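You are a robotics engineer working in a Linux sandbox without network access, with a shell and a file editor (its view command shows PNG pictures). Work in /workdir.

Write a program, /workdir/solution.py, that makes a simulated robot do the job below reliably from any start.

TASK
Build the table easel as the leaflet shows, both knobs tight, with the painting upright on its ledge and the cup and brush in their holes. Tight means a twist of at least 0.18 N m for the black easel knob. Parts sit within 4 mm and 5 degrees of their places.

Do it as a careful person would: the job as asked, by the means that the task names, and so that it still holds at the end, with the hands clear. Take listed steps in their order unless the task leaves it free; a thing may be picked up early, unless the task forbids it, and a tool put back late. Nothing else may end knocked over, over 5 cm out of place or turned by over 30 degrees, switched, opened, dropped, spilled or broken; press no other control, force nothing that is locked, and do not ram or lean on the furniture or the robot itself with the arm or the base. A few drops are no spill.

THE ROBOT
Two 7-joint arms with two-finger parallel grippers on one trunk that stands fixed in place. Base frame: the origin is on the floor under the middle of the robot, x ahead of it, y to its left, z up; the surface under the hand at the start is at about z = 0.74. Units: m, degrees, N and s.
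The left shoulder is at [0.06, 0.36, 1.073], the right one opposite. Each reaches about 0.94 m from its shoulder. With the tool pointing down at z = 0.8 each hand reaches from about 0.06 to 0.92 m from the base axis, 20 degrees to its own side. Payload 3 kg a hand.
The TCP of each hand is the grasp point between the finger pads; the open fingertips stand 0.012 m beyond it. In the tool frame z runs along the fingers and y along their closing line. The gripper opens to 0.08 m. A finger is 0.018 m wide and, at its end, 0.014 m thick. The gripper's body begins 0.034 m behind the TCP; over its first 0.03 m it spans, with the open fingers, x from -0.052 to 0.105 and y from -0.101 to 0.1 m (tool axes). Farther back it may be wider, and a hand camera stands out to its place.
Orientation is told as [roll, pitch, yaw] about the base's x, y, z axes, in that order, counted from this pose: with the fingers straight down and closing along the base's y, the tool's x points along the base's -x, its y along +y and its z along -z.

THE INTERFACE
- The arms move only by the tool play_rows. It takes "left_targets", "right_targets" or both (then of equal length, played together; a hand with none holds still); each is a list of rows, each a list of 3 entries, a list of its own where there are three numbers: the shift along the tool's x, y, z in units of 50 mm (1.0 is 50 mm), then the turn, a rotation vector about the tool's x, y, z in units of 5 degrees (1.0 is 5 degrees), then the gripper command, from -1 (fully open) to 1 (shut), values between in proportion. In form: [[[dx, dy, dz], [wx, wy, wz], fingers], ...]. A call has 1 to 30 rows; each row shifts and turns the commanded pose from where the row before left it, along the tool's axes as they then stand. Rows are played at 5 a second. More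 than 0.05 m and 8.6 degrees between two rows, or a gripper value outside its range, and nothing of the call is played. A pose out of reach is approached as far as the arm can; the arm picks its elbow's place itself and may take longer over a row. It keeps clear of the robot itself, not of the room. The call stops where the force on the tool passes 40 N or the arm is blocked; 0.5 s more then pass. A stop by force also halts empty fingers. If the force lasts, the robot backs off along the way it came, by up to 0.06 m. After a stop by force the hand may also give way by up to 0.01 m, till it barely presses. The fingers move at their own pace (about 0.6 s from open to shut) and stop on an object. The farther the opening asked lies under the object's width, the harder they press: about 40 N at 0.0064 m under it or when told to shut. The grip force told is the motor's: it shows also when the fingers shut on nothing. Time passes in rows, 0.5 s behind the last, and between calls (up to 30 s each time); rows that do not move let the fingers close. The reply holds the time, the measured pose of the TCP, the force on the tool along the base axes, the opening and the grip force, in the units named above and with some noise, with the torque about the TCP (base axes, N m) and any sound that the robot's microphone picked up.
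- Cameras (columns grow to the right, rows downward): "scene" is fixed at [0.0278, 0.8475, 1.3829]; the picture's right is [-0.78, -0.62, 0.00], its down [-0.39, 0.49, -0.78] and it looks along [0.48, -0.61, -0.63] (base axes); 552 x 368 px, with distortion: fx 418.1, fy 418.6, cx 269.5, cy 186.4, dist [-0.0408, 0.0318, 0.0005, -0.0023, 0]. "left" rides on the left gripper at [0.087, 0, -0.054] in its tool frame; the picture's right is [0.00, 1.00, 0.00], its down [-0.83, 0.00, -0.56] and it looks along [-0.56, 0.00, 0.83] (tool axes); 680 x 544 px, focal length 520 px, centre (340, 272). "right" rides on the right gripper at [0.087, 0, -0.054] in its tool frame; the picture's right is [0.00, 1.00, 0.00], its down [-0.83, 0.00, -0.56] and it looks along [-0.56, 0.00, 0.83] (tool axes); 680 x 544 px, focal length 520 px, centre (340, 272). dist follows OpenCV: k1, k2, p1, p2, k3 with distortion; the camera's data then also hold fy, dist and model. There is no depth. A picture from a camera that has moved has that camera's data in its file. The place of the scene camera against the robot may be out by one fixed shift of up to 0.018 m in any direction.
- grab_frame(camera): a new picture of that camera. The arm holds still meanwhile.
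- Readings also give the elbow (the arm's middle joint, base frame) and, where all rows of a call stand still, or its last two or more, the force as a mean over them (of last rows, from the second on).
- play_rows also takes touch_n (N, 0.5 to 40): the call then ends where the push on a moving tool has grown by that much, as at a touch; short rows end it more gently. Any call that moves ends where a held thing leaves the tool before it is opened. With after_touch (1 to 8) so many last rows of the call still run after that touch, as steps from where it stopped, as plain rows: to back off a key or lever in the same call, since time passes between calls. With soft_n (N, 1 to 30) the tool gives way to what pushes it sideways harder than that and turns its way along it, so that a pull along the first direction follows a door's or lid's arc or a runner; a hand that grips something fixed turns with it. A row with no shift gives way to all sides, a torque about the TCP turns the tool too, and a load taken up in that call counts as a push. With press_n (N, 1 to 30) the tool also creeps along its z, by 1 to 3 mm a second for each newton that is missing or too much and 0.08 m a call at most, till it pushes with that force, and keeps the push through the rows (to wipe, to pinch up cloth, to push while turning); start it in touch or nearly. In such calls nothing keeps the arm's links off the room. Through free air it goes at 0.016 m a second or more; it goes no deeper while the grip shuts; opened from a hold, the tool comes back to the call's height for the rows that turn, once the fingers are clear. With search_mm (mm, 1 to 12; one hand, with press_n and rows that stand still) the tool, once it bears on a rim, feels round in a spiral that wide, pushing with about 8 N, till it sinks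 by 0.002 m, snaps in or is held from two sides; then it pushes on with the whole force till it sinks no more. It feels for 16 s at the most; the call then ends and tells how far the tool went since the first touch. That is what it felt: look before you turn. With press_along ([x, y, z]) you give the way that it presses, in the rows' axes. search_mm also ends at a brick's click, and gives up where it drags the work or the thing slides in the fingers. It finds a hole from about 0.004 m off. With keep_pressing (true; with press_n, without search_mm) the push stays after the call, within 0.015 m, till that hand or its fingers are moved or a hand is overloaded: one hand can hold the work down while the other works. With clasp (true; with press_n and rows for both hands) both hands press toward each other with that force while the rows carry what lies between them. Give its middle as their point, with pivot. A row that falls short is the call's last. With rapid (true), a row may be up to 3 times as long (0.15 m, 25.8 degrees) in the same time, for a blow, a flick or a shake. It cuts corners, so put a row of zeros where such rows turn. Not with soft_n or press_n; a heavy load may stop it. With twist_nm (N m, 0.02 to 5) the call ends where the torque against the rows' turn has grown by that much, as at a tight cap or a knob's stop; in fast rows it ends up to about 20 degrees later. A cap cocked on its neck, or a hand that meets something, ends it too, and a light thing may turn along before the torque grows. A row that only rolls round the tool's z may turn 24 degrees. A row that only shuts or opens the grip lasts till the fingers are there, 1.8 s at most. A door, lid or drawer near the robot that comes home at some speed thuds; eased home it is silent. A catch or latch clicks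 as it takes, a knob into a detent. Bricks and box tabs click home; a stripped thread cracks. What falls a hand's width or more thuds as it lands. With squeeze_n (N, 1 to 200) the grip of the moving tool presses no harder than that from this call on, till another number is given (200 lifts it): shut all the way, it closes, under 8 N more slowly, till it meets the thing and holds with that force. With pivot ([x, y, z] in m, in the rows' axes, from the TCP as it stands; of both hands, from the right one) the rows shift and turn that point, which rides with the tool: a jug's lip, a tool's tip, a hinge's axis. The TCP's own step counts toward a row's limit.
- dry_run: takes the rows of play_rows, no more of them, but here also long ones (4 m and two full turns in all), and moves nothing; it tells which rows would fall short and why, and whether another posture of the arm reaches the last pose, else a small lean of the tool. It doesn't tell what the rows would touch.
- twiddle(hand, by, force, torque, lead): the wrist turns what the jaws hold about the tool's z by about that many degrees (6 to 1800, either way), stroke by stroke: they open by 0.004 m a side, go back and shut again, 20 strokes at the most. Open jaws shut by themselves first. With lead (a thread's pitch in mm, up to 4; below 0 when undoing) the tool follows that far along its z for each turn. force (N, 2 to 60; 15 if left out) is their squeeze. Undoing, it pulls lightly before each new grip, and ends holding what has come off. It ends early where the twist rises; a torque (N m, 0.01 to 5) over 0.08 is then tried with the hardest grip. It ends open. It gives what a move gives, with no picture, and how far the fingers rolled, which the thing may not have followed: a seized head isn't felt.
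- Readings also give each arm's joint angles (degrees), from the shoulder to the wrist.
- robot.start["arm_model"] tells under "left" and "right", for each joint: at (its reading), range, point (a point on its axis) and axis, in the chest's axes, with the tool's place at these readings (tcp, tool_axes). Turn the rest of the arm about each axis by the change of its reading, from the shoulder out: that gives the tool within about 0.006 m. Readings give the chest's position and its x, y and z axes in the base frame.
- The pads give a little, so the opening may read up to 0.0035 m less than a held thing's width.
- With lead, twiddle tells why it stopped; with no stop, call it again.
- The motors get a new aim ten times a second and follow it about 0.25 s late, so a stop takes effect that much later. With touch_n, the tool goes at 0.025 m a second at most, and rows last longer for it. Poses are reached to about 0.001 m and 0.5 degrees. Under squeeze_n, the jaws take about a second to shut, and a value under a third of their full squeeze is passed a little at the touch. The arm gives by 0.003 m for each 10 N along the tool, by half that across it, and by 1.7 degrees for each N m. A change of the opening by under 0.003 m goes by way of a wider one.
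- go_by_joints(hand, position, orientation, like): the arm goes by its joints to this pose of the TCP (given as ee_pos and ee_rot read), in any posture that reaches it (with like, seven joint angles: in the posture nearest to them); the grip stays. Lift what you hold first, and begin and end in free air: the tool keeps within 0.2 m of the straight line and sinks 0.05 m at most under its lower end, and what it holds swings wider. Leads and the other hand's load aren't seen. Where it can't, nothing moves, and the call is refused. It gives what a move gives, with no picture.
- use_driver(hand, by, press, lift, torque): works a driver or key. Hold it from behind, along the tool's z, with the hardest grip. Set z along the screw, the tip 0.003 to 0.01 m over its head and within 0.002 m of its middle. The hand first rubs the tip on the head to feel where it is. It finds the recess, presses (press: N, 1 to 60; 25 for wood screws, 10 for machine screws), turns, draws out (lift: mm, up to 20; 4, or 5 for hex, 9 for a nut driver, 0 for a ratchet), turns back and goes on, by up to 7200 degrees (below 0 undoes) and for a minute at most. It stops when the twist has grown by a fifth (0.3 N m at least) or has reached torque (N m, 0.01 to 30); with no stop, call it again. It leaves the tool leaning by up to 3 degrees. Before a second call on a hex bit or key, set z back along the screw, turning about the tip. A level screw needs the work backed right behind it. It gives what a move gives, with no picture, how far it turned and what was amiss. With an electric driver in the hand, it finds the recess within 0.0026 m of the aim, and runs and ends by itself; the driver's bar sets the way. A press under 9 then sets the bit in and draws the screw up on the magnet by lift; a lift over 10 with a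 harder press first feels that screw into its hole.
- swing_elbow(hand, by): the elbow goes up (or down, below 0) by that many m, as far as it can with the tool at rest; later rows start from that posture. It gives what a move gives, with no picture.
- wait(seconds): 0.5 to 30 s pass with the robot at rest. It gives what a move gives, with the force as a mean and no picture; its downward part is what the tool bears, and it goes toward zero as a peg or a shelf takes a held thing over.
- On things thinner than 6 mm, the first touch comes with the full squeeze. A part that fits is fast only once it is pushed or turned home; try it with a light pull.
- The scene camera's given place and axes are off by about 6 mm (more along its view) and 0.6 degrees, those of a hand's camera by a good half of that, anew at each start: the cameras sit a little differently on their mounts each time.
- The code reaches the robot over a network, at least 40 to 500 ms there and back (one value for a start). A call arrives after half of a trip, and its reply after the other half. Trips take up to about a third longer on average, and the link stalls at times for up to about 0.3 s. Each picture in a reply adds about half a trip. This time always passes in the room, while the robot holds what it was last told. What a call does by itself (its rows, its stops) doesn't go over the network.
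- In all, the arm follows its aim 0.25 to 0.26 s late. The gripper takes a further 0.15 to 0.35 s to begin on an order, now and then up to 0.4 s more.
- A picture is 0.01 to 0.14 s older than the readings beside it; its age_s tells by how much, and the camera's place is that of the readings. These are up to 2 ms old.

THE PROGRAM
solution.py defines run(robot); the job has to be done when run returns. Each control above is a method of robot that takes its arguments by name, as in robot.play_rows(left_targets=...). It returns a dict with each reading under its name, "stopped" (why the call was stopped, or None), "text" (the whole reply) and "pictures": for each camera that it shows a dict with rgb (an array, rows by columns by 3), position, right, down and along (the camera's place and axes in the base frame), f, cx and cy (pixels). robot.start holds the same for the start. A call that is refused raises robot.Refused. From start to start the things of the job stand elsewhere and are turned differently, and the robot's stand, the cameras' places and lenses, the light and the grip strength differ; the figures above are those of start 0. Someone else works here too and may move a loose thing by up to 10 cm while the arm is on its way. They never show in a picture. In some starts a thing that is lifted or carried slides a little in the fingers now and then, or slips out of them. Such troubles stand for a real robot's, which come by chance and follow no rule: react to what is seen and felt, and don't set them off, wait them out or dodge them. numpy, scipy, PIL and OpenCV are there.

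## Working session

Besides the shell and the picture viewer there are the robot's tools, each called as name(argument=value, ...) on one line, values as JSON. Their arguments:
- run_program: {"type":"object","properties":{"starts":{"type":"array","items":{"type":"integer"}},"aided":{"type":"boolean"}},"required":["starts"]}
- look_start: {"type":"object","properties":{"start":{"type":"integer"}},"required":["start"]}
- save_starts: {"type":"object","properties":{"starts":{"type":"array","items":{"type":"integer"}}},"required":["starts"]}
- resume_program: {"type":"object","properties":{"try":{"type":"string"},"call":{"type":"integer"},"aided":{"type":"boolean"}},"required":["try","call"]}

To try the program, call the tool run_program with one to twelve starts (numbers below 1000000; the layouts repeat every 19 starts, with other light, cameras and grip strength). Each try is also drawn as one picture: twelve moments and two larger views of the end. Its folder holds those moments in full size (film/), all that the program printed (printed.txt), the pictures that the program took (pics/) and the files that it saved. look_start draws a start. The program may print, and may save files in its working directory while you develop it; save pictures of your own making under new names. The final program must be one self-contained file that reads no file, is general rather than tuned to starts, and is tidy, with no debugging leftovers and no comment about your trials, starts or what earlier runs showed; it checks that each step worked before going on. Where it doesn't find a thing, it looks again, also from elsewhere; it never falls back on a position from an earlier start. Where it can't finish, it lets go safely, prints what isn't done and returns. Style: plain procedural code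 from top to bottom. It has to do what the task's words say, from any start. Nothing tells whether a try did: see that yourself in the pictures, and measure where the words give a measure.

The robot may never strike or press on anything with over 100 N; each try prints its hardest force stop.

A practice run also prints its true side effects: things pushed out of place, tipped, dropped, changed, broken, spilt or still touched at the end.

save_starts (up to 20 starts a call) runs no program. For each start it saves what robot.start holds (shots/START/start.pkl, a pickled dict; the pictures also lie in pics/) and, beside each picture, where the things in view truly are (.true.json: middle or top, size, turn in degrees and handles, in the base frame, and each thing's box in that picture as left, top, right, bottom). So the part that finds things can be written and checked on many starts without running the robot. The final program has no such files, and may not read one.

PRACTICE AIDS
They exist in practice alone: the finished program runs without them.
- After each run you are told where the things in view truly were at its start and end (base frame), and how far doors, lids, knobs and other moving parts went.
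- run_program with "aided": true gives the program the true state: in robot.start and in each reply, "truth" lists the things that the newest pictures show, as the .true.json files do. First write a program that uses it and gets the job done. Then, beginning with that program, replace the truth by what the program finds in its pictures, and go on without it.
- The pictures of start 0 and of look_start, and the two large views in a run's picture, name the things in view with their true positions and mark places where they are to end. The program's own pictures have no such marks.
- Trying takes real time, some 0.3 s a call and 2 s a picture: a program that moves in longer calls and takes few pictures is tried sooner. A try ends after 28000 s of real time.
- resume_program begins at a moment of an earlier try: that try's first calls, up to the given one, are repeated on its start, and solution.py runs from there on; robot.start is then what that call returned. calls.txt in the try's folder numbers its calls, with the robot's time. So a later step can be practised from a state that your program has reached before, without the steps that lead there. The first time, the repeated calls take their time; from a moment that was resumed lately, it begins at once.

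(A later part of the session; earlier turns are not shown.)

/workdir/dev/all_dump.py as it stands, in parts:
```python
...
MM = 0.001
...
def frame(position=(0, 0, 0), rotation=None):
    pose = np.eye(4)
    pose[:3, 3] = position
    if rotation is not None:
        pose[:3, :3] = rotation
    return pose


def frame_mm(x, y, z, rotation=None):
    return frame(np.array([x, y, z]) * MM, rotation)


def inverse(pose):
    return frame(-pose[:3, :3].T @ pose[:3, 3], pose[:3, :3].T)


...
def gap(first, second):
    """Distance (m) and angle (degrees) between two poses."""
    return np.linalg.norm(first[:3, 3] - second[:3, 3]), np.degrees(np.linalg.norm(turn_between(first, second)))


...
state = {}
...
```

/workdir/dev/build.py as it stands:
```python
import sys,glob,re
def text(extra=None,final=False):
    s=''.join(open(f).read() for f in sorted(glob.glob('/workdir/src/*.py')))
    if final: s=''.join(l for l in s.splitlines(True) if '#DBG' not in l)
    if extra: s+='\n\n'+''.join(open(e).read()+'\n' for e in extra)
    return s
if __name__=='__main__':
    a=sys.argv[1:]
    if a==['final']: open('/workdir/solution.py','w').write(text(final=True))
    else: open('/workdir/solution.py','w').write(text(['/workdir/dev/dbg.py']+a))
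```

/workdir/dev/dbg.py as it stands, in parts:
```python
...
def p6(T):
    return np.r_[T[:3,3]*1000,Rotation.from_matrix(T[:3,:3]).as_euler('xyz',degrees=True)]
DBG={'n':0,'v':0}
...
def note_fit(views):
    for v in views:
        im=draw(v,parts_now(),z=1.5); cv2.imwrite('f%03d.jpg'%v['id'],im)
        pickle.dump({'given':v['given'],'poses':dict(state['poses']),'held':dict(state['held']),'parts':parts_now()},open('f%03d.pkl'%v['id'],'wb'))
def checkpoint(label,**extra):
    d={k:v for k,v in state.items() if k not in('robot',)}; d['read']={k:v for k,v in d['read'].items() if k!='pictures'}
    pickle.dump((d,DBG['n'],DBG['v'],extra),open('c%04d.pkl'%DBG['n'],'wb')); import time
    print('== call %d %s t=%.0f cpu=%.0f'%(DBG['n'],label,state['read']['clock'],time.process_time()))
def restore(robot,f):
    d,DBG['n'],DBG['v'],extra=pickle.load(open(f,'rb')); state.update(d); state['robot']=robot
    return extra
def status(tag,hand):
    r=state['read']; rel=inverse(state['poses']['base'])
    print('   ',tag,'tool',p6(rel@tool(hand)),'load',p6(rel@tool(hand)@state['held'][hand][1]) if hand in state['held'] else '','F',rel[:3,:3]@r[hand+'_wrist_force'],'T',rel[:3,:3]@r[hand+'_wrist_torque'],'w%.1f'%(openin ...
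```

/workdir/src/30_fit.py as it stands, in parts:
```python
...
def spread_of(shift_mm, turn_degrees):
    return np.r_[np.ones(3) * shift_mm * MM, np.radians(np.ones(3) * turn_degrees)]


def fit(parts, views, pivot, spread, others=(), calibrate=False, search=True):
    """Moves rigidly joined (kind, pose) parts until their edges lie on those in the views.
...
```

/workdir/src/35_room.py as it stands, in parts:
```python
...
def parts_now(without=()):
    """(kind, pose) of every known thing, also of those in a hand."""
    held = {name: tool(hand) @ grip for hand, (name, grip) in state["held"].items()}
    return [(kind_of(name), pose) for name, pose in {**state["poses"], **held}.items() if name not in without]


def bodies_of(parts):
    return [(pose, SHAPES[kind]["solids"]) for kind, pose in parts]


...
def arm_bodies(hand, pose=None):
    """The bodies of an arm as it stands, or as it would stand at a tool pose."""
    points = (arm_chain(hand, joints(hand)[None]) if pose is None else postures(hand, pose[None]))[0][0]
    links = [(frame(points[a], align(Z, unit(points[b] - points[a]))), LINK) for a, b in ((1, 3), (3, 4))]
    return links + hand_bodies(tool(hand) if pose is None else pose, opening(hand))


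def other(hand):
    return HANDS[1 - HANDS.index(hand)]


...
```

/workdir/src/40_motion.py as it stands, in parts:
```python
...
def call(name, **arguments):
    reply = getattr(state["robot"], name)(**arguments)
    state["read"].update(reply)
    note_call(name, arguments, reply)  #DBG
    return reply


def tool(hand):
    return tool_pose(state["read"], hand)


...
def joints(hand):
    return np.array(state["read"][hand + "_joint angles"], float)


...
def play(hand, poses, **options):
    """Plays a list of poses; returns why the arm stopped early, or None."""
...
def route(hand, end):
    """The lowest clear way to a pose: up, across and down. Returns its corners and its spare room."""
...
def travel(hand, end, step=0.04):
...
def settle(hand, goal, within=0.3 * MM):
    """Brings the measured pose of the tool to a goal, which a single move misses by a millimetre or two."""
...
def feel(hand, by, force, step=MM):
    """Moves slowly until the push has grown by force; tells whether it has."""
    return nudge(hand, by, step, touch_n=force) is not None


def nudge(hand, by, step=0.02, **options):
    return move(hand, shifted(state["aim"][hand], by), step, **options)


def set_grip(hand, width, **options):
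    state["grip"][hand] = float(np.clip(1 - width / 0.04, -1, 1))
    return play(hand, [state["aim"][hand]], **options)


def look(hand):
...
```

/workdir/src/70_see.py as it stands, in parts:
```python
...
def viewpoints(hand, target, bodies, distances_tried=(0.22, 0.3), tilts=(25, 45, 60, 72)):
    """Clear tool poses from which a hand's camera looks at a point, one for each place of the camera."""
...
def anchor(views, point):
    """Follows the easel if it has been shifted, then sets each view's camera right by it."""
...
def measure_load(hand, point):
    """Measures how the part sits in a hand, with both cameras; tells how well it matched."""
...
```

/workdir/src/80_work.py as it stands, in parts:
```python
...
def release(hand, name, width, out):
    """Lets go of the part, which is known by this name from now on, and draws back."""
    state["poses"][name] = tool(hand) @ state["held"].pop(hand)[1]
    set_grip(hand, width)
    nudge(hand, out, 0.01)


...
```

run_program(starts=[2])

```text
start 2: the program ran to its end; ended at 183 s after 93 calls; force stops 0; side effects: easel post0 is still touched; picture: runs/010_start2/film.png
truly, at the start (base frame, m): easel base middle [0.452, 0.136, 0.753], turned -5.0 degrees; easel upright middle [0.428, 0.552, 0.762], turned 9.0 degrees; easel brace middle [0.455, -0.23, 0.77], turned -90.0 degrees; red ledge peg middle [0.374, -0.074, 0.753], turned 0.0 degrees; easel upright middle [0.428, 0.5, 0.762], turned 9.0 degrees; easel brace middle [0.455, -0.275, 0.77], turned -90.0 degrees; red ledge peg middle [0.374, -0.156, 0.753], turned -180.0 degrees; easel ledge middle [0.425, 0.423, 0.769], turned -180.0 degrees; easel slat middle [0.43, -0.115, 0.765], turned -90.0 degrees; easel slat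 middle [0.475, -0.115, 0.765], turned -90.0 degrees; easel slat middle [0.52, -0.115, 0.765], turned -90.0 degrees; easel top rail middle [0.343, 0.335, 0.757], turned 167.0 degrees; flower painting middle [0.57, -0.115, 0.821], turned -90.0 degrees; teal dipper middle [0.596, -0.335, 0.757], turned -106.0 degrees; purple brush middle [0.56, -0.26, 0.823], turned -90.0 degrees; black easel knob middle [0.487, -0.003, 0.75], turned 11.0 degrees
truly, at the end (base frame, m): easel base middle [0.452, 0.136, 0.753], turned -5.0 degrees; easel upright middle [0.371, 0.165, 0.874], turned -8.0 degrees; easel brace middle [0.455, -0.23, 0.77], turned -90.0 degrees; red ledge peg middle [0.374, -0.074, 0.753], turned 0.0 degrees; easel upright middle [0.428, 0.5, 0.762], turned -8.0 degrees; easel brace middle [0.455, -0.275, 0.77], turned -90.0 degrees; easel ledge middle [0.425, 0.423, 0.769], turned -180.0 degrees; easel slat middle [0.43, -0.115, 0.765], turned -90.0 degrees; easel slat middle [0.475, -0.115, 0.765], turned -90.0 degrees; easel slat middle [0.52, -0.115, 0.765], turned -90.0 degrees; easel top rail middle [0.343, 0.335, 0.757], turned 167.0 degrees; flower painting middle [0.57, -0.115, 0.821], turned -90.0 degrees; teal dipper middle [0.596, -0.335, 0.757], turned -106.0 degrees; purple brush middle [0.56, -0.26, 0.823], turned -90.0 degrees; black easel knob middle [0.487, -0.003, 0.75], turned 11.0 degrees; black easel knob middle [0.293, 0.132, 0.747], turned -156.0 degrees
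  0.15  0.1  -0.08  0.35]
== call 52 fetched t=136 cpu=18
    watch 15 doubt 0.44 [266.58 181.34 960.98 149.38 -39.01  58.57]
    anchor left 19 0.81 0.00 [-0.91 -1.34  0.    0.   -0.01  0.03] [0. 0. 0. 0. 0. 0.]
    anchor right 20 0.81 0.81 [-0.91 -1.34  0.    0.   -0.01  0.03] [-0.04 -0.31 -0.61  0.33 -0.35  0.08]
    load upright 2 0.73 [-2.23 -0.49  0.3  -1.67 -4.97 -0.81] [0.19 0.03 0.09 0.16 0.11 0.11]
    anchor left 21 0.86 0.00 [-0.11  0.02  0.    0.   -0.01 -0.01] [0. 0. 0. 0. 0. 0.]
    anchor right 22 0.86 0.86 [-0.11  0.02  0.    0.   -0.01 -0.01] [ 0.11 -0.31 -0.71  0.32 -0.34  0.1 ]
    load upright 2 0.80 [ 0.34  0.71 -0.57  0.25  0.29  0.12] [0.19 0.03 0.08 0.17 0.07 0.12]
    line_up miss 2.95 [ 2.85  0.41  0.02  0.15 -0.64 -0.3 ]
    anchor left 23 0.86 0.00 [ 0.04  0.   -0.    0.   -0.01 -0.  ] [0. 0. 0. 0. 0. 0.]
    anchor right 24 0.86 0.87 [ 0.04  0.   -0.    0.   -0.01 -0.  ] [ 0.22 -0.26 -0.9   0.16 -0.4   0.09]
    load upright 2 0.74 [-1.39 -0.44  0.2  -0.86  0.16 -0.57] [0.2  0.03 0.08 0.17 0.09 0.12]
    line_up miss 3.12 [-2.7   0.68  1.02 -0.05  0.41  1.36]
    anchor left 25 0.86 0.00 [-0.04 -0.01  0.    0.   -0.01 -0.01] [0. 0. 0. 0. 0. 0.]
    anchor right 26 0.86 0.87 [-0.04 -0.01  0.    0.   -0.01 -0.01] [ 0.1  -0.27 -0.67  0.27 -0.35  0.09]
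    load upright 2 0.75 [ 0.62 -0.04  0.35  0.25 -0.38  0.31] [0.2  0.03 0.08 0.17 0.08 0.12]
    line_up miss 1.82 [-1.73  0.47 -0.15  0.13  0.59 -0.13]
    anchor left 27 0.87 0.00 [-0.   -0.02  0.    0.   -0.01 -0.  ] [0. 0. 0. 0. 0. 0.]
    anchor right 28 0.87 0.87 [-0.   -0.02  0.    0.   -0.01 -0.  ] [ 0.16 -0.27 -0.77  0.23 -0.34  0.09]
    load upright 2 0.75 [-0.57 -0.01 -0.31 -0.31  0.3  -0.22] [0.2  0.03 0.09 0.16 0.08 0.11]
    line_up miss 1.32 [ 1.27 -0.26  0.64 -0.03 -0.29  0.12]
== call 90 lined t=180 cpu=20
    in tool [ -75.11   21.57  203.41 -179.94   55.18   -2.75] load [-83.83  22.    28.04   0.03  -0.3    0.14] F [ 0.82 -0.22  0.3 ] T [0.06 0.01 0.  ] w23.8 by as much as was asked; the c []
    anchor left 29 0.87 0.00 [ 0.02  0.04 -0.    0.   -0.01  0.  ] [0. 0. 0. 0. 0. 0.]
    anchor right 30 0.87 0.87 [ 0.02  0.04 -0.    0.   -0.01  0.  ] [ 0.15 -0.27 -0.77  0.22 -0.34  0.09]
    load upright 2 0.72 [ 0.71  0.11  0.13  0.17 -0.74 -0.09] [0.21 0.03 0.09 0.17 0.08 0.13]
    end tool [ -75.11   21.54  203.41 -179.95   55.19   -2.76] load [-85.77  22.5   27.52   0.24   0.43   0.05] F [ 0.82 -0.22  0.3 ] T [0.06 0.01 0.  ] w23.8  []
== call 93 in t=182 cpu=20
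```

```bash
cd /workdir && head -22 runs/010_start2/printed.txt | cut -c1-220; cat runs/010_start2/survey.txt | head -8; cat > dev/tj.py <<'E'
import sys,cv2,numpy as np
d,cols,scale=sys.argv[1],int(sys.argv[2]),float(sys.argv[3]); ims=[]
for n in sys.argv[4:]:
    im=cv2.imread('/workdir/runs/%s/f%03d.jpg'%(d,int(n))); im=cv2.resize(im,None,fx=scale,fy=scale,interpolation=cv2.INTER_AREA); cv2.putText(im,n,(3,16),0,0.6,(0,255,255),1); ims.append(im)
while len(ims)%cols: ims.append(ims[0]*0)
cv2.imwrite('/workdir/dev/a.png',np.vstack([np.hstack(ims[i:i+cols]) for i in range(0,len(ims),cols)]))
E
python3 dev/tj.py 010_start2 2 0.9 17 18 29 30
```

```text
    mounts [-0.24 -3.29 -6.19 -0.03 -0.1   0.1 ] [-0.4   1.26  0.05  0.22  0.1  -0.1 ] [451.4  137.76 740.78  -0.     0.07  -5.3 ]
    leaflet 0.39 [ 670.65  126.47  744.2    -0.92    0.19 -104.7 ]
    mounts [-0.98 -2.08 -5.28  0.2   0.17  0.19] [ 3.31  5.32  0.81  0.61 -0.1  -0.02] [452.26 136.05 740.77  -0.1    0.15  -5.34]
== call 40 survey t=106 cpu=17
    look_at upright 2 1.00 [ -0.44   0.18   0.72 -55.91  -0.33  55.89]
  plan 2.0 upright 2 left [  8.   0. 178. 180.  60.   0.]  drop 0
    pick upright 2 False width 23.8 [-0.07  0.28  0.15  0.1  -0.08  0.35]
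== call 52 fetched t=136 cpu=18
    watch 15 doubt 0.44 [266.58 181.34 960.98 149.38 -39.01  58.57]
    anchor left 19 0.81 0.00 [-0.91 -1.34  0.    0.   -0.01  0.03] [0. 0. 0. 0. 0. 0.]
    anchor right 20 0.81 0.81 [-0.91 -1.34  0.    0.   -0.01  0.03] [-0.04 -0.31 -0.61  0.33 -0.35  0.08]
    load upright 2 0.73 [-2.23 -0.49  0.3  -1.67 -4.97 -0.81] [0.19 0.03 0.09 0.16 0.11 0.11]
    anchor left 21 0.86 0.00 [-0.11  0.02  0.    0.   -0.01 -0.01] [0. 0. 0. 0. 0. 0.]
    anchor right 22 0.86 0.86 [-0.11  0.02  0.    0.   -0.01 -0.01] [ 0.11 -0.31 -0.71  0.32 -0.34  0.1 ]
    load upright 2 0.80 [ 0.34  0.71 -0.57  0.25  0.29  0.12] [0.19 0.03 0.08 0.17 0.07 0.12]
    line_up miss 2.95 [ 2.85  0.41  0.02  0.15 -0.64 -0.3 ]
    anchor left 23 0.86 0.00 [ 0.04  0.   -0.    0.   -0.01 -0.  ] [0. 0. 0. 0. 0. 0.]
    anchor right 24 0.86 0.87 [ 0.04  0.   -0.    0.   -0.01 -0.  ] [ 0.22 -0.26 -0.9   0.16 -0.4   0.09]
    load upright 2 0.74 [-1.39 -0.44  0.2  -0.86  0.16 -0.57] [0.2  0.03 0.08 0.17 0.09 0.12]
    line_up miss 3.12 [-2.7   0.68  1.02 -0.05  0.41  1.36]
    anchor left 25 0.86 0.00 [-0.04 -0.01  0.    0.   -0.01 -0.01] [0. 0. 0. 0. 0. 0.]
    anchor right 26 0.86 0.87 [-0.04 -0.01  0.    0.   -0.01 -0.01] [ 0.1  -0.27 -0.67  0.27 -0.35  0.09]
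base [452.26 136.05 740.77  -0.1    0.15  -5.34]
small_tray [ 439.21 -159.96  741.26   -0.19   -0.07  -89.89]
long_tray [425.67 441.15 740.22   0.18   0.14  89.95]
leaflet [ 671.56  125.13  745.59   -0.97    0.03 -104.82]
ledge [ 425.47  410.66  752.47   -0.31    0.1  -179.98]
rail [343.04 335.98 751.65  -0.1    1.45 166.45]
upright 1 [320.45 500.05 761.93  82.91 -89.46  97.17]
upright 2 [ 320.53  552.45  761.69  -79.22  -89.43 -100.76]
```

View /workdir/dev/a.png

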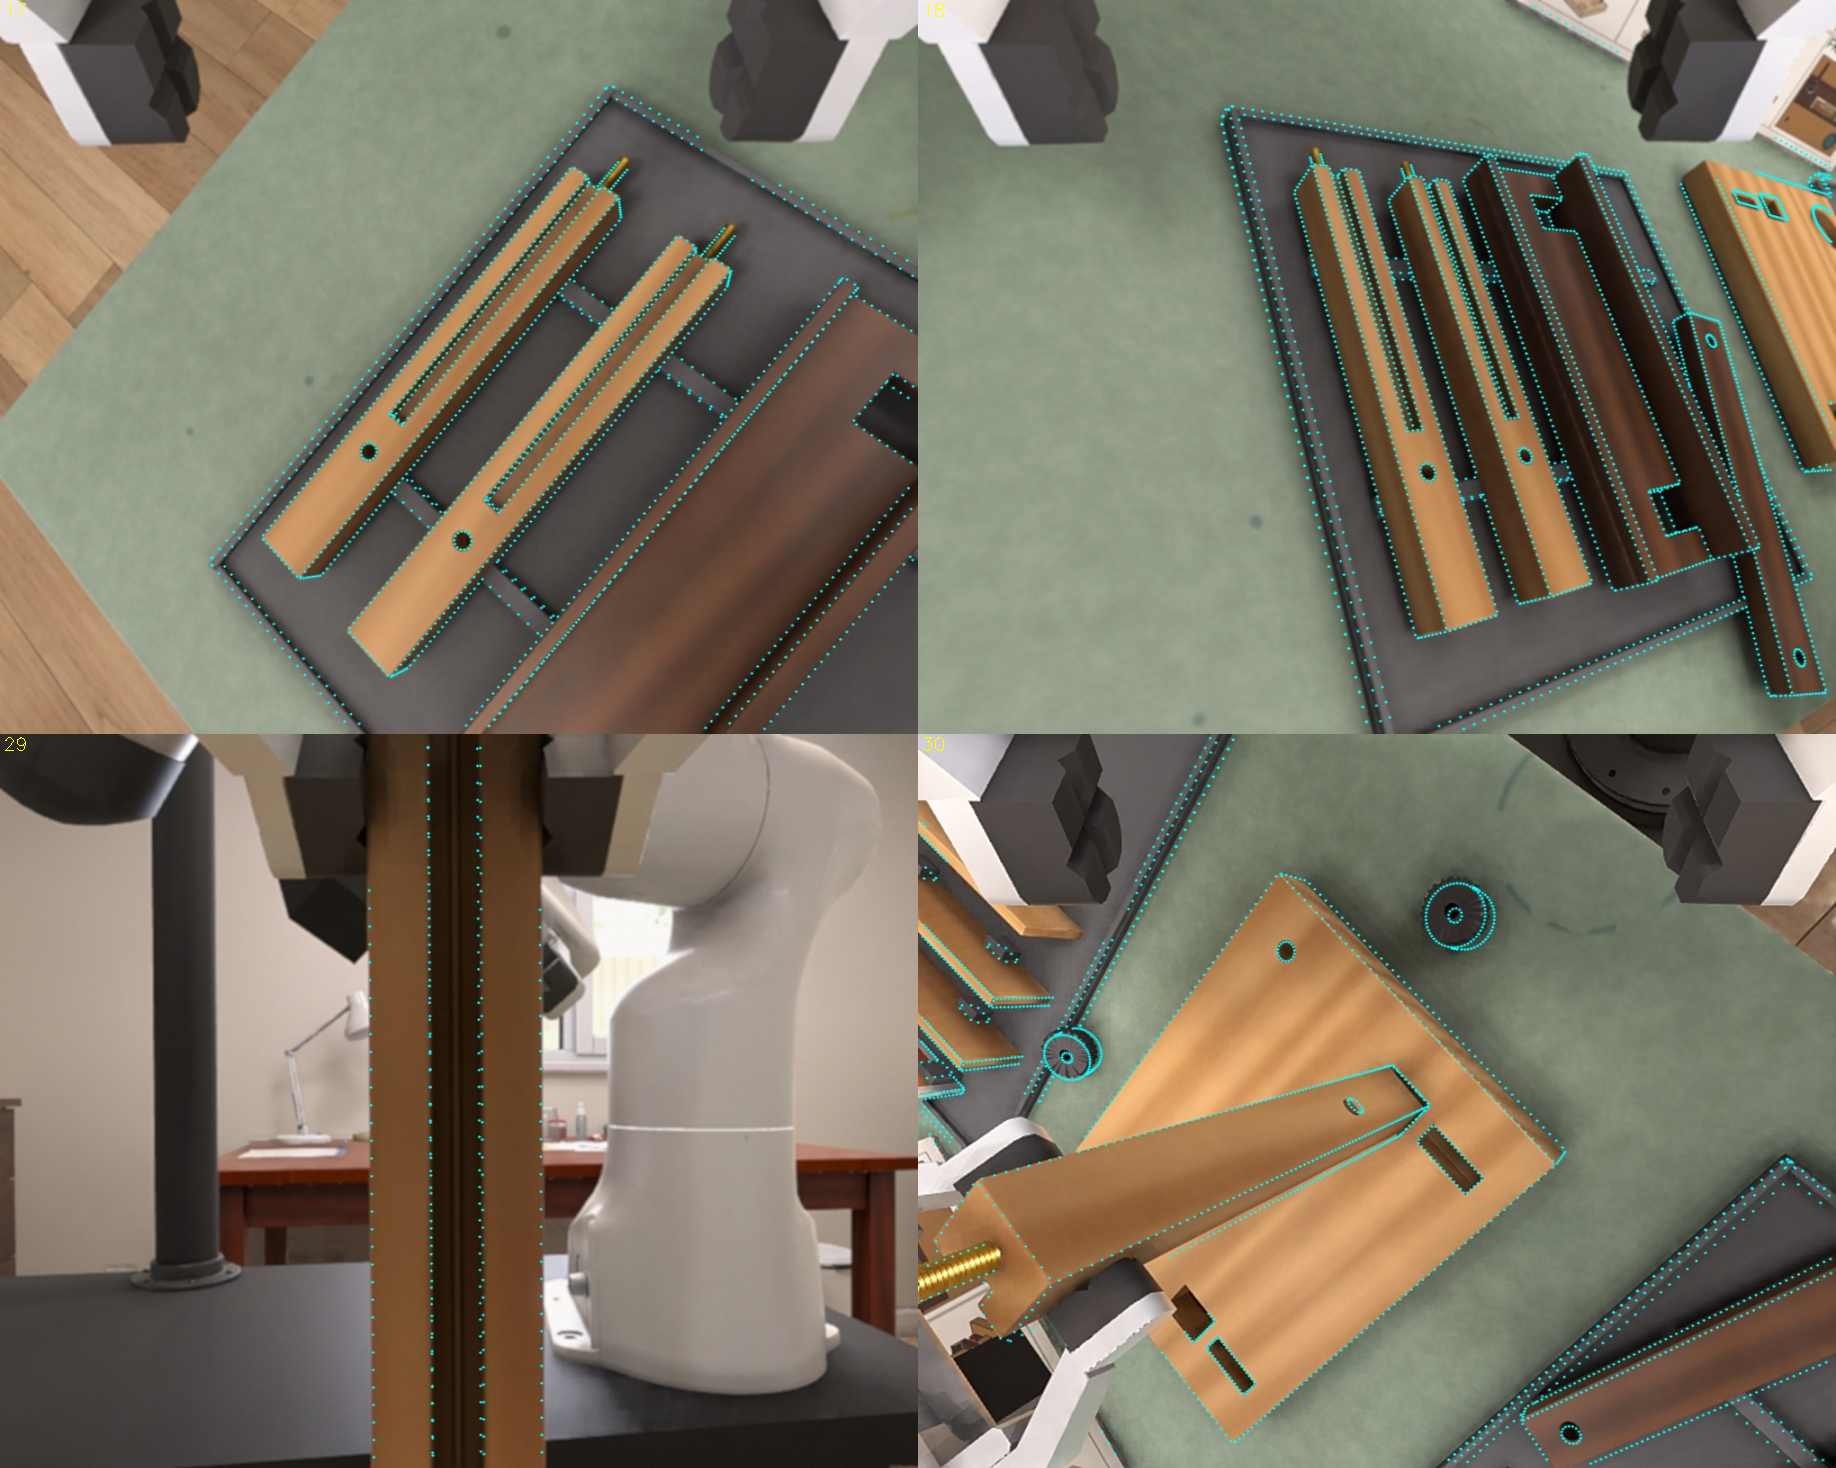

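```bash
cd /workdir && grep -A1 -E "^(4[6-9]|5[0-3]|9[0-1]) " runs/010_start2/log.txt | cut -c1-220; sed -n '50,53p' runs/010_start2/calls.txt; cat > dev/x_a.py <<'E'
def run(robot):
    e=restore(robot,'/workdir/runs/010_start2/c0090.pkl'); hand,way=e['hand'],e['way']; o=other(hand)
    nudge(hand,Z*0.005); status('up',hand)
    foot=(tool(hand)@state['held'][hand][1])[:3,3]
    sp=viewpoints(o,foot,arm_bodies(hand)+bodies_of(parts_now())[-1:],(0.3,0.38,0.46),(35,50,62,74))
    print(len(sp))
    seen=[]; vs=[]
    for k in range(5):
        d=lambda P:(P@state['bracket'][o])[:3,2]
        for c,P in sorted(sp,key=lambda s:-(min([np.degrees(np.arccos(np.clip(d(s[1])@q,-1,1))) for q in seen+[-Z]])-5*s[0])):
            if route(o,P)[1]>0.005: break
        travel(o,P); seen.append(d(P)); vs.append(look(o)); print(p6(P),d(P),joints(o),gap(tool(o),P))
    anchor(vs,foot)
    name,grip=state['held'][hand]; pose=tool(hand)@grip; rel=inverse(state['poses']['base'])
    for c in list(itertools.combinations(range(5),2))+[range(5)]:
        mv,q,u=fit([('upright',pose)],[vs[i] for i in c],frame(foot),spread_of(2,1.5),parts_now([name]))
        print(c,'%.2f'%q,p6(rel@mv@pose),u[:3]*1000)
    state['held'][hand]=name,inverse(tool(hand))@mv@pose; note_fit(vs)
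    checkpoint('multi',**e)
    # press on the base's top beside the hole, then drag
    B=state['poses']['base'][:3,:3]
    nudge(hand,B@np.array([0,-0.03,0])); status('aside',hand)
    for k in range(3):
        st=feel(hand,-Z*0.012,3,0.6*MM); status('feel',hand)
        call('wait',seconds=0.5); status('wait',hand)
E
python3 dev/build.py dev/x_a.py
```

```text
46 play_rows {'left_targets': 1} -> None
    left [403.1 659.4 927.6] [-29.6, 5.1, -20.3] F[0.7, 0.1, 0.2] T[0.03, 0.03, 0.01] w48.1 g0 q[-45.5, 12.4, 1.2, 122.8, 8.2, 74.0, -67.6]
47 play_rows {'left_targets': 9} -> None
    left [495.5 551.2 811.2] [0.4, 30.4, 0.5] F[0.4, -0.6, -0.1] T[-0.01, 0.04, 0.02] w48.1 g0 q[-25.0, 28.1, 4.8, 119.5, -14.2, 62.2, -9.8]
48 play_rows {'left_targets': 1} -> None
    left [498.1 553.4 809.3] [-0.1, 30.1, -0.3] F[0.1, -0.6, -0.2] T[0.04, -0.02, -0.02] w48.1 g0 q[-25.2, 28.6, 4.9, 119.0, -14.1, 61.9, -10.7]
49 play_rows {'left_targets': 9, 'touch_n': 5} -> None
    left [500.1 554.1 774.5] [0.0, 30.1, -0.3] F[0.0, -0.2, -0.2] T[-0.01, 0.01, -0.01] w48.1 g0 q[-26.1, 33.4, 5.5, 117.5, -15.6, 58.8, -9.3]
50 play_rows {'left_targets': 6, 'touch_n': 4} -> None
    left [498.1 552.9 769.6] [-0.1, 30.1, -0.3] F[-0.2, 0.2, 0.9] T[0.0, -0.03, -0.02] w48.1 g0 q[-26.0, 33.8, 5.5, 117.8, -15.8, 58.1, -9.1]
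51 play_rows {'left_targets': 1} -> None
    left [498.1 552.9 769.7] [-0.1, 30.1, -0.3] F[0.0, 0.4, -1.2] T[0.0, 0.0, 0.0] w23.8 g27 q[-26.0, 33.8, 5.5, 117.8, -15.7, 58.1, -9.1]
52 play_rows {'left_targets': 6} -> None
    left [498.3 553.1 809.2] [-0.1, 30.0, -0.3] F[0.1, -1.1, -0.1] T[-0.03, -0.02, -0.02] w23.8 g27 q[-26.2, 28.6, 5.9, 119.0, -14.6, 61.8, -10.2]
53 play_rows {'left_targets': 30} -> None
    left [387.5 191.9 956. ] [-19.5, -55.8, -162.0] F[0.1, -1.2, -1.7] T[-0.01, 0.0, -0.01] w23.8 g27 q[-17.5, 18.6, 38.8, 121.5, 6.1, 99.4, -148.7]
--
90 grab_frame {'camera': 'right'} -> None
91 play_rows {'left_targets': 4, 'touch_n': 6} -> stopped in row 4 (left hand): the force on the tool changed by as much as was asked; the commanded pose now lies on the row's line, as far along as the tool got
    left [378.9 163.4 944.3] [0.1, -55.3, 171.8] F[0.8, -0.3, 0.3] T[0.06, 0.0, 0.0] w23.8 g27 q[-16.7, 19.6, 42.3, 122.5, 5.3, 95.3, -159.8]
50 132.2 s play_rows
51 134.0 s play_rows
52 135.8 s play_rows
53 142.6 s play_rows
```

resume_program(try="010_start2", call=90)

```text
start 2: the program ran to its end; ended at 219 s after 20 calls; force stops 0; side effects: easel post0 is still touched; picture: runs/011_start2/film.png
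truly, at the start (base frame, m): easel base middle [0.452, 0.136, 0.753], turned -5.0 degrees; easel upright middle [0.428, 0.552, 0.762], turned 9.0 degrees; easel brace middle [0.455, -0.23, 0.77], turned -90.0 degrees; red ledge peg middle [0.374, -0.074, 0.753], turned 0.0 degrees; easel upright middle [0.428, 0.5, 0.762], turned 9.0 degrees; easel brace middle [0.455, -0.275, 0.77], turned -90.0 degrees; red ledge peg middle [0.374, -0.156, 0.753], turned -180.0 degrees; easel ledge middle [0.425, 0.423, 0.769], turned -180.0 degrees; easel slat middle [0.43, -0.115, 0.765], turned -90.0 degrees; easel slat middle [0.475, -0.115, 0.765], turned -90.0 degrees; easel slat middle [0.52, -0.115, 0.765], turned -90.0 degrees; easel top rail middle [0.343, 0.335, 0.757], turned 167.0 degrees; flower painting middle [0.57, -0.115, 0.821], turned -90.0 degrees; teal dipper middle [0.596, -0.335, 0.757], turned -106.0 degrees; purple brush middle [0.56, -0.26, 0.823], turned -90.0 degrees; black easel knob middle [0.487, -0.003, 0.75], turned 11.0 degrees
truly, at the end (base frame, m): easel base middle [0.452, 0.136, 0.753], turned -5.0 degrees; easel upright middle [0.369, 0.134, 0.875], turned -8.0 degrees; easel brace middle [0.455, -0.23, 0.77], turned -90.0 degrees; red ledge peg middle [0.374, -0.074, 0.753], turned 0.0 degrees; easel upright middle [0.428, 0.5, 0.762], turned -8.0 degrees; easel brace middle [0.455, -0.275, 0.77], turned -90.0 degrees; red ledge peg middle [0.374, -0.156, 0.753], turned -180.0 degrees; easel ledge middle [0.425, 0.423, 0.769], turned -180.0 degrees; easel slat middle [0.43, -0.115, 0.765], turned -90.0 degrees; easel slat middle [0.475, -0.115, 0.765], turned -90.0 degrees; easel slat middle [0.52, -0.115, 0.765], turned -90.0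 degrees; easel top rail middle [0.343, 0.335, 0.757], turned 167.0 degrees; purple brush middle [0.56, -0.26, 0.823], turned -90.0 degrees; black easel knob middle [0.487, -0.003, 0.75], turned 11.0 degrees; black easel knob middle [0.293, 0.132, 0.747], turned -156.0 degrees; small parts board middle [0.435, -0.16, 0.754], turned -90.0 degrees
 right 30 0.87 0.91 [ 0.61  0.71  0.    0.   -0.01 -0.07] [-0.19  0.19 -0.33  0.19 -0.17 -0.09]
    anchor right 31 0.87 0.88 [ 0.61  0.71  0.    0.   -0.01 -0.07] [ 0.3  -0.46  0.22  0.08 -0.25 -0.02]
    anchor right 32 0.87 0.95 [ 0.61  0.71  0.    0.   -0.01 -0.07] [ 0.32  0.25 -0.57  0.21 -0.15 -0.09]
    anchor right 33 0.87 0.91 [ 0.61  0.71  0.    0.   -0.01 -0.07] [-0.26 -0.54  0.05 -0.26 -0.11  0.01]
(0, 1) 0.95 [-84.12  21.    33.26  -0.02   0.04  -2.28] [0.1  0.21 0.19]
(0, 2) 0.99 [-84.14  21.09  33.2    0.17   0.08  -2.36] [0.1  0.21 0.19]
(0, 3) 0.97 [-84.14  21.4   33.22   0.08   0.06  -2.33] [0.1  0.22 0.2 ]
(0, 4) 0.98 [-84.23  22.45  32.67   0.35   0.12  -2.52] [0.08 0.6  0.33]
(1, 2) 0.95 [-85.04  21.6   32.59  -0.1   -0.23  -2.62] [0.59 0.44 0.29]
(1, 3) 0.93 [-86.84  22.41  31.19  -0.46  -1.03  -2.33] [0.98 0.58 0.66]
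(1, 4) 0.93 [-84.27  21.24  32.92   0.13   0.22  -2.73] [0.13 0.19 0.14]
(2, 3) 0.96 [-85.67  22.15  32.22  -0.06  -0.23  -2.67] [0.58 0.44 0.3 ]
(2, 4) 0.97 [-84.22  21.23  33.09   0.26   0.2   -2.81] [0.13 0.2  0.14]
(3, 4) 0.95 [-84.25  21.59  32.84   0.18   0.18  -2.76] [0.13 0.2  0.15]
range(0, 5) 0.96 [-84.19  21.27  33.04   0.16   0.12  -2.56] [0.09 0.15 0.13]
== call 103 multi t=207 cpu=4
    aside tool [-76.3   -9.89 209.56 179.95  55.19  -2.78] load [-83.84 -10.03  32.6    0.16   0.12  -2.56] F [ 0.33  0.74 -0.6 ] T [-0.    0.01 -0.02] w23.9  []
    feel tool [ -75.06   -9.06  203.47 -179.95   55.19   -2.28] load [-82.59  -9.09  26.5    0.21   0.12  -2.14] F [ 0.17  0.32 -0.1 ] T [ 0.01 -0.03 -0.04] w23.9 by as much as was asked; the c []
    wait tool [ -75.81   -9.63  203.47 -179.95   55.19   -2.28] load [-83.34  -9.66  26.5    0.21   0.12  -2.14] F [ 0.56  0.46 -0.5 ] T [ 0.   -0.02  0.03] w23.9  []
    feel tool [ -75.68   -9.92  203.47 -179.85   55.19   -2.28] load [-83.21  -9.76  26.5    0.27   0.12  -2.22] F [-0.17  0.79 -0.2 ] T [ 0.04  0.02 -0.01] w23.9 by as much as was asked; the c []
    wait tool [ -75.67  -10.02  203.47 -179.85   55.29   -2.28] load [-83.5   -9.85  26.51   0.27   0.22  -2.22] F [-0.02  0.2  -0.1 ] T [-0.    0.02  0.  ] w23.9  []
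    feel tool [-74.89  -9.75 203.27 179.95  55.29  -2.38] load [-82.74  -9.94  26.31   0.16   0.22  -2.16] F [ 0.13 -0.29  0.2 ] T [-0.02  0.05 -0.01] w23.9 by as much as was asked; the c []
    wait tool [ -74.89   -9.75  203.27 -179.95   55.29   -2.38] load [-82.73  -9.75  26.31   0.21   0.22  -2.24] F [-0.18 -0.22  1.1 ] T [-0.    0.03  0.01] w23.9  []
```

```bash
cd /workdir && cat > dev/x_a.py <<'E'
def run(robot):
    e=restore(robot,'/workdir/runs/011_start2/c0103.pkl'); hand,way=e['hand'],e['way']; o=other(hand)
    B=state['poses']['base']; g=state['held'][hand][1]
    for dx,dy in [(0,0),(0.5,0),(-0.5,0),(1,0),(-1,0),(1.5,0),(-1.5,0),(0,.5),(0,-.5),(0,1),(0,-1),(0,1.5),(0,-1.5),(0,0),(0,0),(0,0)]:
        settle(hand,B@frame_mm(-85+dx,22+dy,28)@inverse(g))
        a=p6(inverse(B)@tool(hand)@g)
        st=feel(hand,-Z*0.006,3,0.6*MM); b=p6(inverse(B)@tool(hand)@g)
        print(dx,dy,a-(-85,22,0,0,0,0),b[:3]-(-85,22,0),st,DBG['n'])
        nudge(hand,Z*(28-b[2])*MM,0.003)
E
python3 dev/build.py dev/x_a.py; head -3 runs/011_start2/calls.txt; tail -2 runs/011_start2/calls.txt
```

```text
1 1.4 s play_rows
2 2.9 s play_rows
3 4.8 s play_rows
109 218.2 s play_rows
110 219.3 s wait
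```

resume_program(try="011_start2", call=103)

```text
start 2: the program ran to its end; ended at 351 s after 128 calls; force stops 0; side effects: easel post0 is still touched; picture: runs/012_start2/film.png
truly, at the start (base frame, m): easel base middle [0.452, 0.136, 0.753], turned -5.0 degrees; easel upright middle [0.428, 0.552, 0.762], turned 9.0 degrees; easel brace middle [0.455, -0.23, 0.77], turned -90.0 degrees; red ledge peg middle [0.374, -0.074, 0.753], turned 0.0 degrees; easel upright middle [0.428, 0.5, 0.762], turned 9.0 degrees; easel brace middle [0.455, -0.275, 0.77], turned -90.0 degrees; red ledge peg middle [0.374, -0.156, 0.753], turned -180.0 degrees; easel ledge middle [0.425, 0.423, 0.769], turned -180.0 degrees; easel slat middle [0.43, -0.115, 0.765], turned -90.0 degrees; easel slat middle [0.475, -0.115, 0.765], turned -90.0 degrees; easel slat middle [0.52, -0.115, 0.765], turned -90.0 degrees; easel top rail middle [0.343, 0.335, 0.757], turned 167.0 degrees; flower painting middle [0.57, -0.115, 0.821], turned -90.0 degrees; teal dipper middle [0.596, -0.335, 0.757], turned -106.0 degrees; purple brush middle [0.56, -0.26, 0.823], turned -90.0 degrees; black easel knob middle [0.487, -0.003, 0.75], turned 11.0 degrees
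truly, at the end (base frame, m): easel base middle [0.452, 0.136, 0.753], turned -5.0 degrees; easel upright middle [0.369, 0.165, 0.876], turned -6.0 degrees; easel brace middle [0.455, -0.23, 0.77], turned -90.0 degrees; red ledge peg middle [0.374, -0.074, 0.753], turned 0.0 degrees; easel upright middle [0.428, 0.5, 0.762], turned -8.0 degrees; easel brace middle [0.455, -0.275, 0.77], turned -90.0 degrees; red ledge peg middle [0.374, -0.156, 0.753], turned -180.0 degrees; easel ledge middle [0.425, 0.423, 0.769], turned -180.0 degrees; easel slat middle [0.43, -0.115, 0.765], turned -90.0 degrees; easel slat middle [0.475, -0.115, 0.765], turned -90.0 degrees; easel slat middle [0.52, -0.115, 0.765], turned -90.0 degrees; easel top rail middle [0.343, 0.335, 0.757], turned 167.0 degrees; flower painting middle [0.57, -0.115, 0.821], turned -90.0 degrees; teal dipper middle [0.596, -0.335, 0.757], turned -106.0 degrees; purple brush middle [0.56, -0.26, 0.823], turned -90.0 degrees; black easel knob middle [0.487, -0.003, 0.75], turned 11.0 degrees
0 0 [-0.28  0.21 28.64  0.15  0.12  0.14] [-0.46  0.51 25.56] True 110
0.5 0 [ 1.23 -0.63 27.7  -0.2  -0.28  0.13] [ 0.75 -0.48 22.61] False 118
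-0.5 0 [-0.11 -0.04 27.62 -0.08 -0.08  0.17] [-0.11 -0.59 21.92] False 126
1 0 [ 1.26  0.35 27.92 -0.08 -0.08 -0.33] [ 0.81  0.02 23.03] False 134
-1 0 [-1.58  0.81 27.93 -0.02  0.02  0.29] [-2.52  0.31 26.43] True 142
1.5 0 [ 2.    0.01 28.94 -0.02  0.02 -0.21] [ 1.13 -0.33 23.65] False 150
-1.5 0 [-1.3   0.12 27.43  0.04  0.02  0.21] [-1.31  0.32 26.53] True 158
0 0.5 [ 0.06  0.72 28.52  0.04 -0.08  0.21] [ 0.31 -0.73 23.15] False 166
0 -0.5 [-0.51 -0.78 28.72  0.04 -0.08 -0.29] [ 0.32 -0.65 25.  ] True 174
0 1 [ 0.32  1.4  28.41  0.09 -0.18  0.12] [-0.05 -0.13 21.74] False 182
0 -1 [-0.14 -0.71 27.93 -0.02  0.02 -0.11] [-0.21 -0.62 22.93] False 190
0 1.5 [-0.16  2.36 27.32  0.15 -0.08  0.24] [-0.14  2.17 26.42] True 198
0 -1.5 [-0.61 -1.3  28.76 -0.07  0.22  0.17] [-0.46 -0.37 22.83] False 206
0 0 [ 0.71 -0.09 28.1  -0.08 -0.28 -0.23] [ 0.43 -0.21 22.6 ] False 214
0 0 [ 0.45 -0.18 28.41  0.04 -0.18  0.21] [-0.06  0.08 22.71] False 222
0 0 [ 1.22  0.16 28.81  0.04 -0.18 -0.29] [ 0.3  -0.45 22.6 ] False 230
```

```bash
cd /workdir; cat runs/012_start2/printed.txt | head -4
```

```text
0 0 [-0.28  0.21 28.64  0.15  0.12  0.14] [-0.46  0.51 25.56] True 110
0.5 0 [ 1.23 -0.63 27.7  -0.2  -0.28  0.13] [ 0.75 -0.48 22.61] False 118
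-0.5 0 [-0.11 -0.04 27.62 -0.08 -0.08  0.17] [-0.11 -0.59 21.92] False 126
1 0 [ 1.26  0.35 27.92 -0.08 -0.08 -0.33] [ 0.81  0.02 23.03] False 134
```

```bash
cd /workdir && cat > dev/x_a.py <<'E'
def run(robot):
    e=restore(robot,'/workdir/runs/011_start2/c0103.pkl'); hand,way=e['hand'],e['way']; o=other(hand)
    B=state['poses']['base']; g=state['held'][hand][1]
    for k in range(5):
        settle(hand,B@frame_mm(-85+0.4,22-0.2,28)@inverse(g),0.7*MM)
        st=feel(hand,-Z*0.006,3,0.6*MM); status('hop',hand)
        if not st: break
        nudge(hand,Z*0.002,0.003)
    for k in range(8):
        st=feel(hand,-Z*0.004,6); status('in',hand)
        if st: break
    for f in (5,10,15,25):
        play(hand,[state['aim'][hand]]*8,press_n=f,press_along=(tool(hand)[:3,:3].T@way).round(4).tolist()); status('press %d'%f,hand); print(state['read']['text'].split('\n')[:2],[k for k in state['read'] if k not in robot.start])
        state['aim'][hand]=tool(hand)
    measure_load(hand,(B@frame_mm(-85,22,26))[:3,3]); status('meas',hand)
    st=feel(hand,Z*0.005,4); status('pull',hand)
    st=feel(hand,-Z*0.007,8); status('down',hand)
    release(hand,'upright left',0.05,-tool(hand)[:3,2]*0.05)
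    vs=[look(o),look(hand)]
    pose=state['poses'].pop('upright left'); anchor(vs,pose[:3,3])
    mv,q,u=fit([('upright',pose)],vs,pose,spread_of(2,1.5),parts_now()); state['poses']['upright left']=mv@pose
    print(q,p6(inverse(state['poses']['base'])@mv@pose),u*1000); note_fit(vs)
    checkpoint('placed')
E
python3 dev/build.py dev/x_a.py
```

```text
(no output)
```

resume_program(try="011_start2", call=103)

```text
start 2: the program ran to its end; ended at 240 s after 24 calls; force stops 0; side effects: none; picture: runs/013_start2/film.png
truly, at the start (base frame, m): easel base middle [0.452, 0.136, 0.753], turned -5.0 degrees; easel upright middle [0.428, 0.552, 0.762], turned 9.0 degrees; easel brace middle [0.455, -0.23, 0.77], turned -90.0 degrees; red ledge peg middle [0.374, -0.074, 0.753], turned 0.0 degrees; easel upright middle [0.428, 0.5, 0.762], turned 9.0 degrees; easel brace middle [0.455, -0.275, 0.77], turned -90.0 degrees; red ledge peg middle [0.374, -0.156, 0.753], turned -180.0 degrees; easel ledge middle [0.425, 0.423, 0.769], turned -180.0 degrees; easel slat middle [0.43, -0.115, 0.765], turned -90.0 degrees; easel slat middle [0.475, -0.115, 0.765], turned -90.0 degrees; easel slat middle [0.52, -0.115, 0.765], turned -90.0 degrees; easel top rail middle [0.343, 0.335, 0.757], turned 167.0 degrees; flower painting middle [0.57, -0.115, 0.821], turned -90.0 degrees; teal dipper middle [0.596, -0.335, 0.757], turned -106.0 degrees; purple brush middle [0.56, -0.26, 0.823], turned -90.0 degrees; black easel knob middle [0.487, -0.003, 0.75], turned 11.0 degrees
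truly, at the end (base frame, m): easel base middle [0.452, 0.136, 0.753], turned -5.0 degrees; easel upright middle [0.369, 0.166, 0.854], turned -5.0 degrees; easel brace middle [0.455, -0.23, 0.77], turned -90.0 degrees; red ledge peg middle [0.374, -0.074, 0.753], turned 0.0 degrees; easel upright middle [0.428, 0.5, 0.762], turned -8.0 degrees; easel brace middle [0.455, -0.275, 0.77], turned -90.0 degrees; red ledge peg middle [0.374, -0.156, 0.753], turned -180.0 degrees; easel ledge middle [0.425, 0.423, 0.769], turned -180.0 degrees; easel slat middle [0.43, -0.115, 0.765], turned -90.0 degrees; easel slat middle [0.475, -0.115, 0.765], turned -90.0 degrees; easel slat middle [0.52, -0.115, 0.765], turned -90.0 degrees; easel top rail middle [0.343, 0.335, 0.757], turned 167.0 degrees; flower painting middle [0.57, -0.115, 0.821], turned -90.0 degrees; teal dipper middle [0.596, -0.335, 0.757], turned -106.0 degrees; purple brush middle [0.56, -0.26, 0.823], turned -90.0 degrees; black easel knob middle [0.487, -0.003, 0.75], turned 11.0 degrees
   55.19   -0.09] load [-84.71  22.17   6.34   0.21   0.12   0.06] F [ 0.83 -0.43  7.6 ] T [0.03 0.04 0.06] w23.9  []
['clock: 228.2', 'left_ee_pos: [0.3775, 0.1653, 0.9242]'] ["left joints allow a turn about the tool's z of", "right joints allow a turn about the tool's z of", 'left_mean force', 'right_mean force', 'right hand out of reach, approached as far as the arm can', 'stopped in row 2 (left hand)']
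    press 15 tool [ -77.37   22.29  183.31 -179.86   55.19    0.01] load [-84.89  22.13   6.34   0.27   0.12   0.08] F [ 0.9   0.77 14.1 ] T [0.06 0.02 0.  ] w23.9  []
['clock: 230.4', 'left_ee_pos: [0.3773, 0.1651, 0.9242]'] ["left joints allow a turn about the tool's z of", "right joints allow a turn about the tool's z of", 'left_mean force', 'right_mean force', 'right hand out of reach, approached as far as the arm can', 'stopped in row 2 (left hand)']
    press 25 tool [ -75.91   21.73  181.31 -179.86   55.29    0.11] load [-83.73  21.55   4.36   0.27   0.22   0.18] F [ 0.73  1.35 22.5 ] T [ 0.04  0.07 -0.02] w23.9  []
['clock: 232.7', 'left_ee_pos: [0.3787, 0.1644, 0.9222]'] ["left joints allow a turn about the tool's z of", "right joints allow a turn about the tool's z of", 'left_mean force', 'right_mean force', 'right hand out of reach, approached as far as the arm can', 'stopped in row 2 (left hand)']
    anchor left 34 0.90 0.00 [ 0.17 -0.14  0.   -0.   -0.    0.07] [0. 0. 0. 0. 0. 0.]
    anchor right 35 0.90 0.95 [ 0.17 -0.14  0.   -0.   -0.    0.07] [-0.19 -0.28  0.12 -0.31 -0.09 -0.05]
    load upright 2 0.94 [-1.75 -1.09  0.39  0.31  0.09  0.1 ] [0.14 0.03 0.12 0.24 0.07 0.16]
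    meas tool [ -76.06   21.94  181.31 -179.85   55.29    0.04] load [-84.91  23.2    5.56   0.36   0.12  -0.2 ] F [ 0.73  1.35 22.5 ] T [ 0.04  0.07 -0.02] w23.9  []
    pull tool [ -76.6    22.29  181.41 -179.85   55.29   -0.06] load [-85.44  23.57   5.66   0.36   0.12  -0.3 ] F [-0.06 -0.51  2.  ] T [-0.02 -0.    0.01] w23.9 by as much as was asked; the c []
    down tool [ -77.85   22.78  181.71 -179.95   55.19   -0.36] load [-86.39  23.91   5.94   0.3    0.02  -0.52] F [-1.13  0.3  -0.6 ] T [ 0.01 -0.01  0.  ] w23.9 by as much as was asked; the c []
    anchor right 36 0.84 0.85 [-0.05 -0.05  0.   -0.   -0.   -0.01] [-0.14 -0.32  0.18 -0.26 -0.06 -0.04]
    anchor left 37 0.84 0.00 [-0.05 -0.05  0.   -0.   -0.   -0.01] [0. 0. 0. 0. 0. 0.]
0.9657550314081995 [-85.36  23.93   5.83   0.25   0.05  -0.46] [0.18 0.1  0.11 0.61 1.14 4.39]
== call 127 placed t=239 cpu=2
```

```bash
cd /workdir && cat runs/013_start2/printed.txt | cut -c1-330 | head -14
```

```text
    hop tool [-77.04  22.7  198.81 179.94  55.19  -0.09] load [-84.56  22.18  21.84   0.15   0.12   0.14] F [-0.82 -0.88 -0.7 ] T [ 0.03  0.04 -0.01] w23.9  []
    in tool [-77.66  22.95 195.11 179.84  55.19  -0.19] load [-85.18  22.26  18.14   0.1    0.12   0.12] F [ 0.12 -0.19 -0.6 ] T [-0.    0.01  0.01] w23.9  []
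    in tool [-77.63  22.76 190.81 179.84  55.19  -0.19] load [-85.15  22.06  13.84   0.1    0.12   0.12] F [ 0.47 -0.76 -0.3 ] T [-0.05 -0.01  0.01] w23.9  []
    in tool [-77.33  22.89 185.91 179.84  55.19  -0.19] load [-84.85  22.2    8.94   0.1    0.12   0.12] F [ 0.08  0.21 -0.1 ] T [-0.06  0.    0.01] w23.9  []
    in tool [-77.22  22.8  183.31 179.94  55.19  -0.19] load [-84.74  22.3    6.34   0.15   0.12   0.04] F [-0.26 -0.53  3.6 ] T [-0.03  0.02  0.02] w23.9  []
    in tool [ -77.3    22.6   183.41 -179.96   55.19   -0.09] load [-84.82  22.26   6.44   0.21   0.12   0.06] F [-0.44  0.36  0.8 ] T [ 0.05 -0.02  0.  ] w23.9 by as much as was asked; the c []
    press 5 tool [ -77.18   22.41  183.31 -179.86   55.19    0.01] load [-84.7   22.25   6.34   0.27   0.12   0.08] F [-0.5   0.95  3.5 ] T [ 0.07 -0.03 -0.03] w23.9  []
['clock: 225.9', 'left_ee_pos: [0.3775, 0.1652, 0.9242]'] ["left joints allow a turn about the tool's z of", "right joints allow a turn about the tool's z of", 'left_mean force', 'right_mean force', 'right hand out of reach, approached as far as the arm can', 'stopped in row 2 (left hand)']
    press 10 tool [ -77.19   22.51  183.31 -179.96   55.19   -0.09] load [-84.71  22.17   6.34   0.21   0.12   0.06] F [ 0.83 -0.43  7.6 ] T [0.03 0.04 0.06] w23.9  []
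['clock: 228.2', 'left_ee_pos: [0.3775, 0.1653, 0.9242]'] ["left joints allow a turn about the tool's z of", "right joints allow a turn about the tool's z of", 'left_mean force', 'right_mean force', 'right hand out of reach, approached as far as the arm can', 'stopped in row 2 (left hand)']
    press 15 tool [ -77.37   22.29  183.31 -179.86   55.19    0.01] load [-84.89  22.13   6.34   0.27   0.12   0.08] F [ 0.9   0.77 14.1 ] T [0.06 0.02 0.  ] w23.9  []
['clock: 230.4', 'left_ee_pos: [0.3773, 0.1651, 0.9242]'] ["left joints allow a turn about the tool's z of", "right joints allow a turn about the tool's z of", 'left_mean force', 'right_mean force', 'right hand out of reach, approached as far as the arm can', 'stopped in row 2 (left hand)']
    press 25 tool [ -75.91   21.73  181.31 -179.86   55.29    0.11] load [-83.73  21.55   4.36   0.27   0.22   0.18] F [ 0.73  1.35 22.5 ] T [ 0.04  0.07 -0.02] w23.9  []
['clock: 232.7', 'left_ee_pos: [0.3787, 0.1644, 0.9222]'] ["left joints allow a turn about the tool's z of", "right joints allow a turn about the tool's z of", 'left_mean force', 'right_mean force', 'right hand out of reach, approached as far as the arm can', 'stopped in row 2 (left hand)']
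```

```bash
cd /workdir && grep -h -i -E "out of reach|sound|click" runs/01[0-3]_start2/texts.txt | sort | uniq -c | cut -c1-250; grep -B22 -h "out of reach" runs/01[01]_start2/texts.txt | grep -E "##|right_joint" | head; cat > dev/x_a.py <<'E'
def run(robot):
    e=restore(robot,'/workdir/runs/013_start2/c0127.pkl'); hand='left'
    nudge(hand,tool(hand)[:3,2]*0.05,0.01); set_grip(hand,0)
    state['held'][hand]='u',inverse(tool(hand))@state['poses']['upright left']
    B=state['poses']['base'][:3,:3]
    status('grip',hand)
    for d in (B[:,1],-B[:,1],-B[:,1],B[:,1]):
        nudge(hand,d*0.004,0.001); call('wait',seconds=0.5); status('side',hand)
    for k in range(5):
        nudge(hand,Z*0.0015,0.0005); call('wait',seconds=0.5); status('pull',hand)
E
python3 dev/build.py dev/x_a.py
```

```text
      1 right hand out of reach, approached as far as the arm can: row 2 (row 2: joint 1 at its end (1 is at the shoulder); short by 0.037 m and 0.0 degrees)
      1 right hand out of reach, approached as far as the arm can: row 4 (row 4: joint 1 at its end (1 is at the shoulder); short by 0.032 m and 0.0 degrees)
## 96
## 97
right_joint angles: [163.9, -72.2, -93.2, 68.9, -44.3, 96.6, -94.7]
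## 99
## 100
right_joint angles: [163.8, -73.3, -91.9, 68.5, -45.8, 97.3, -94.5]
```

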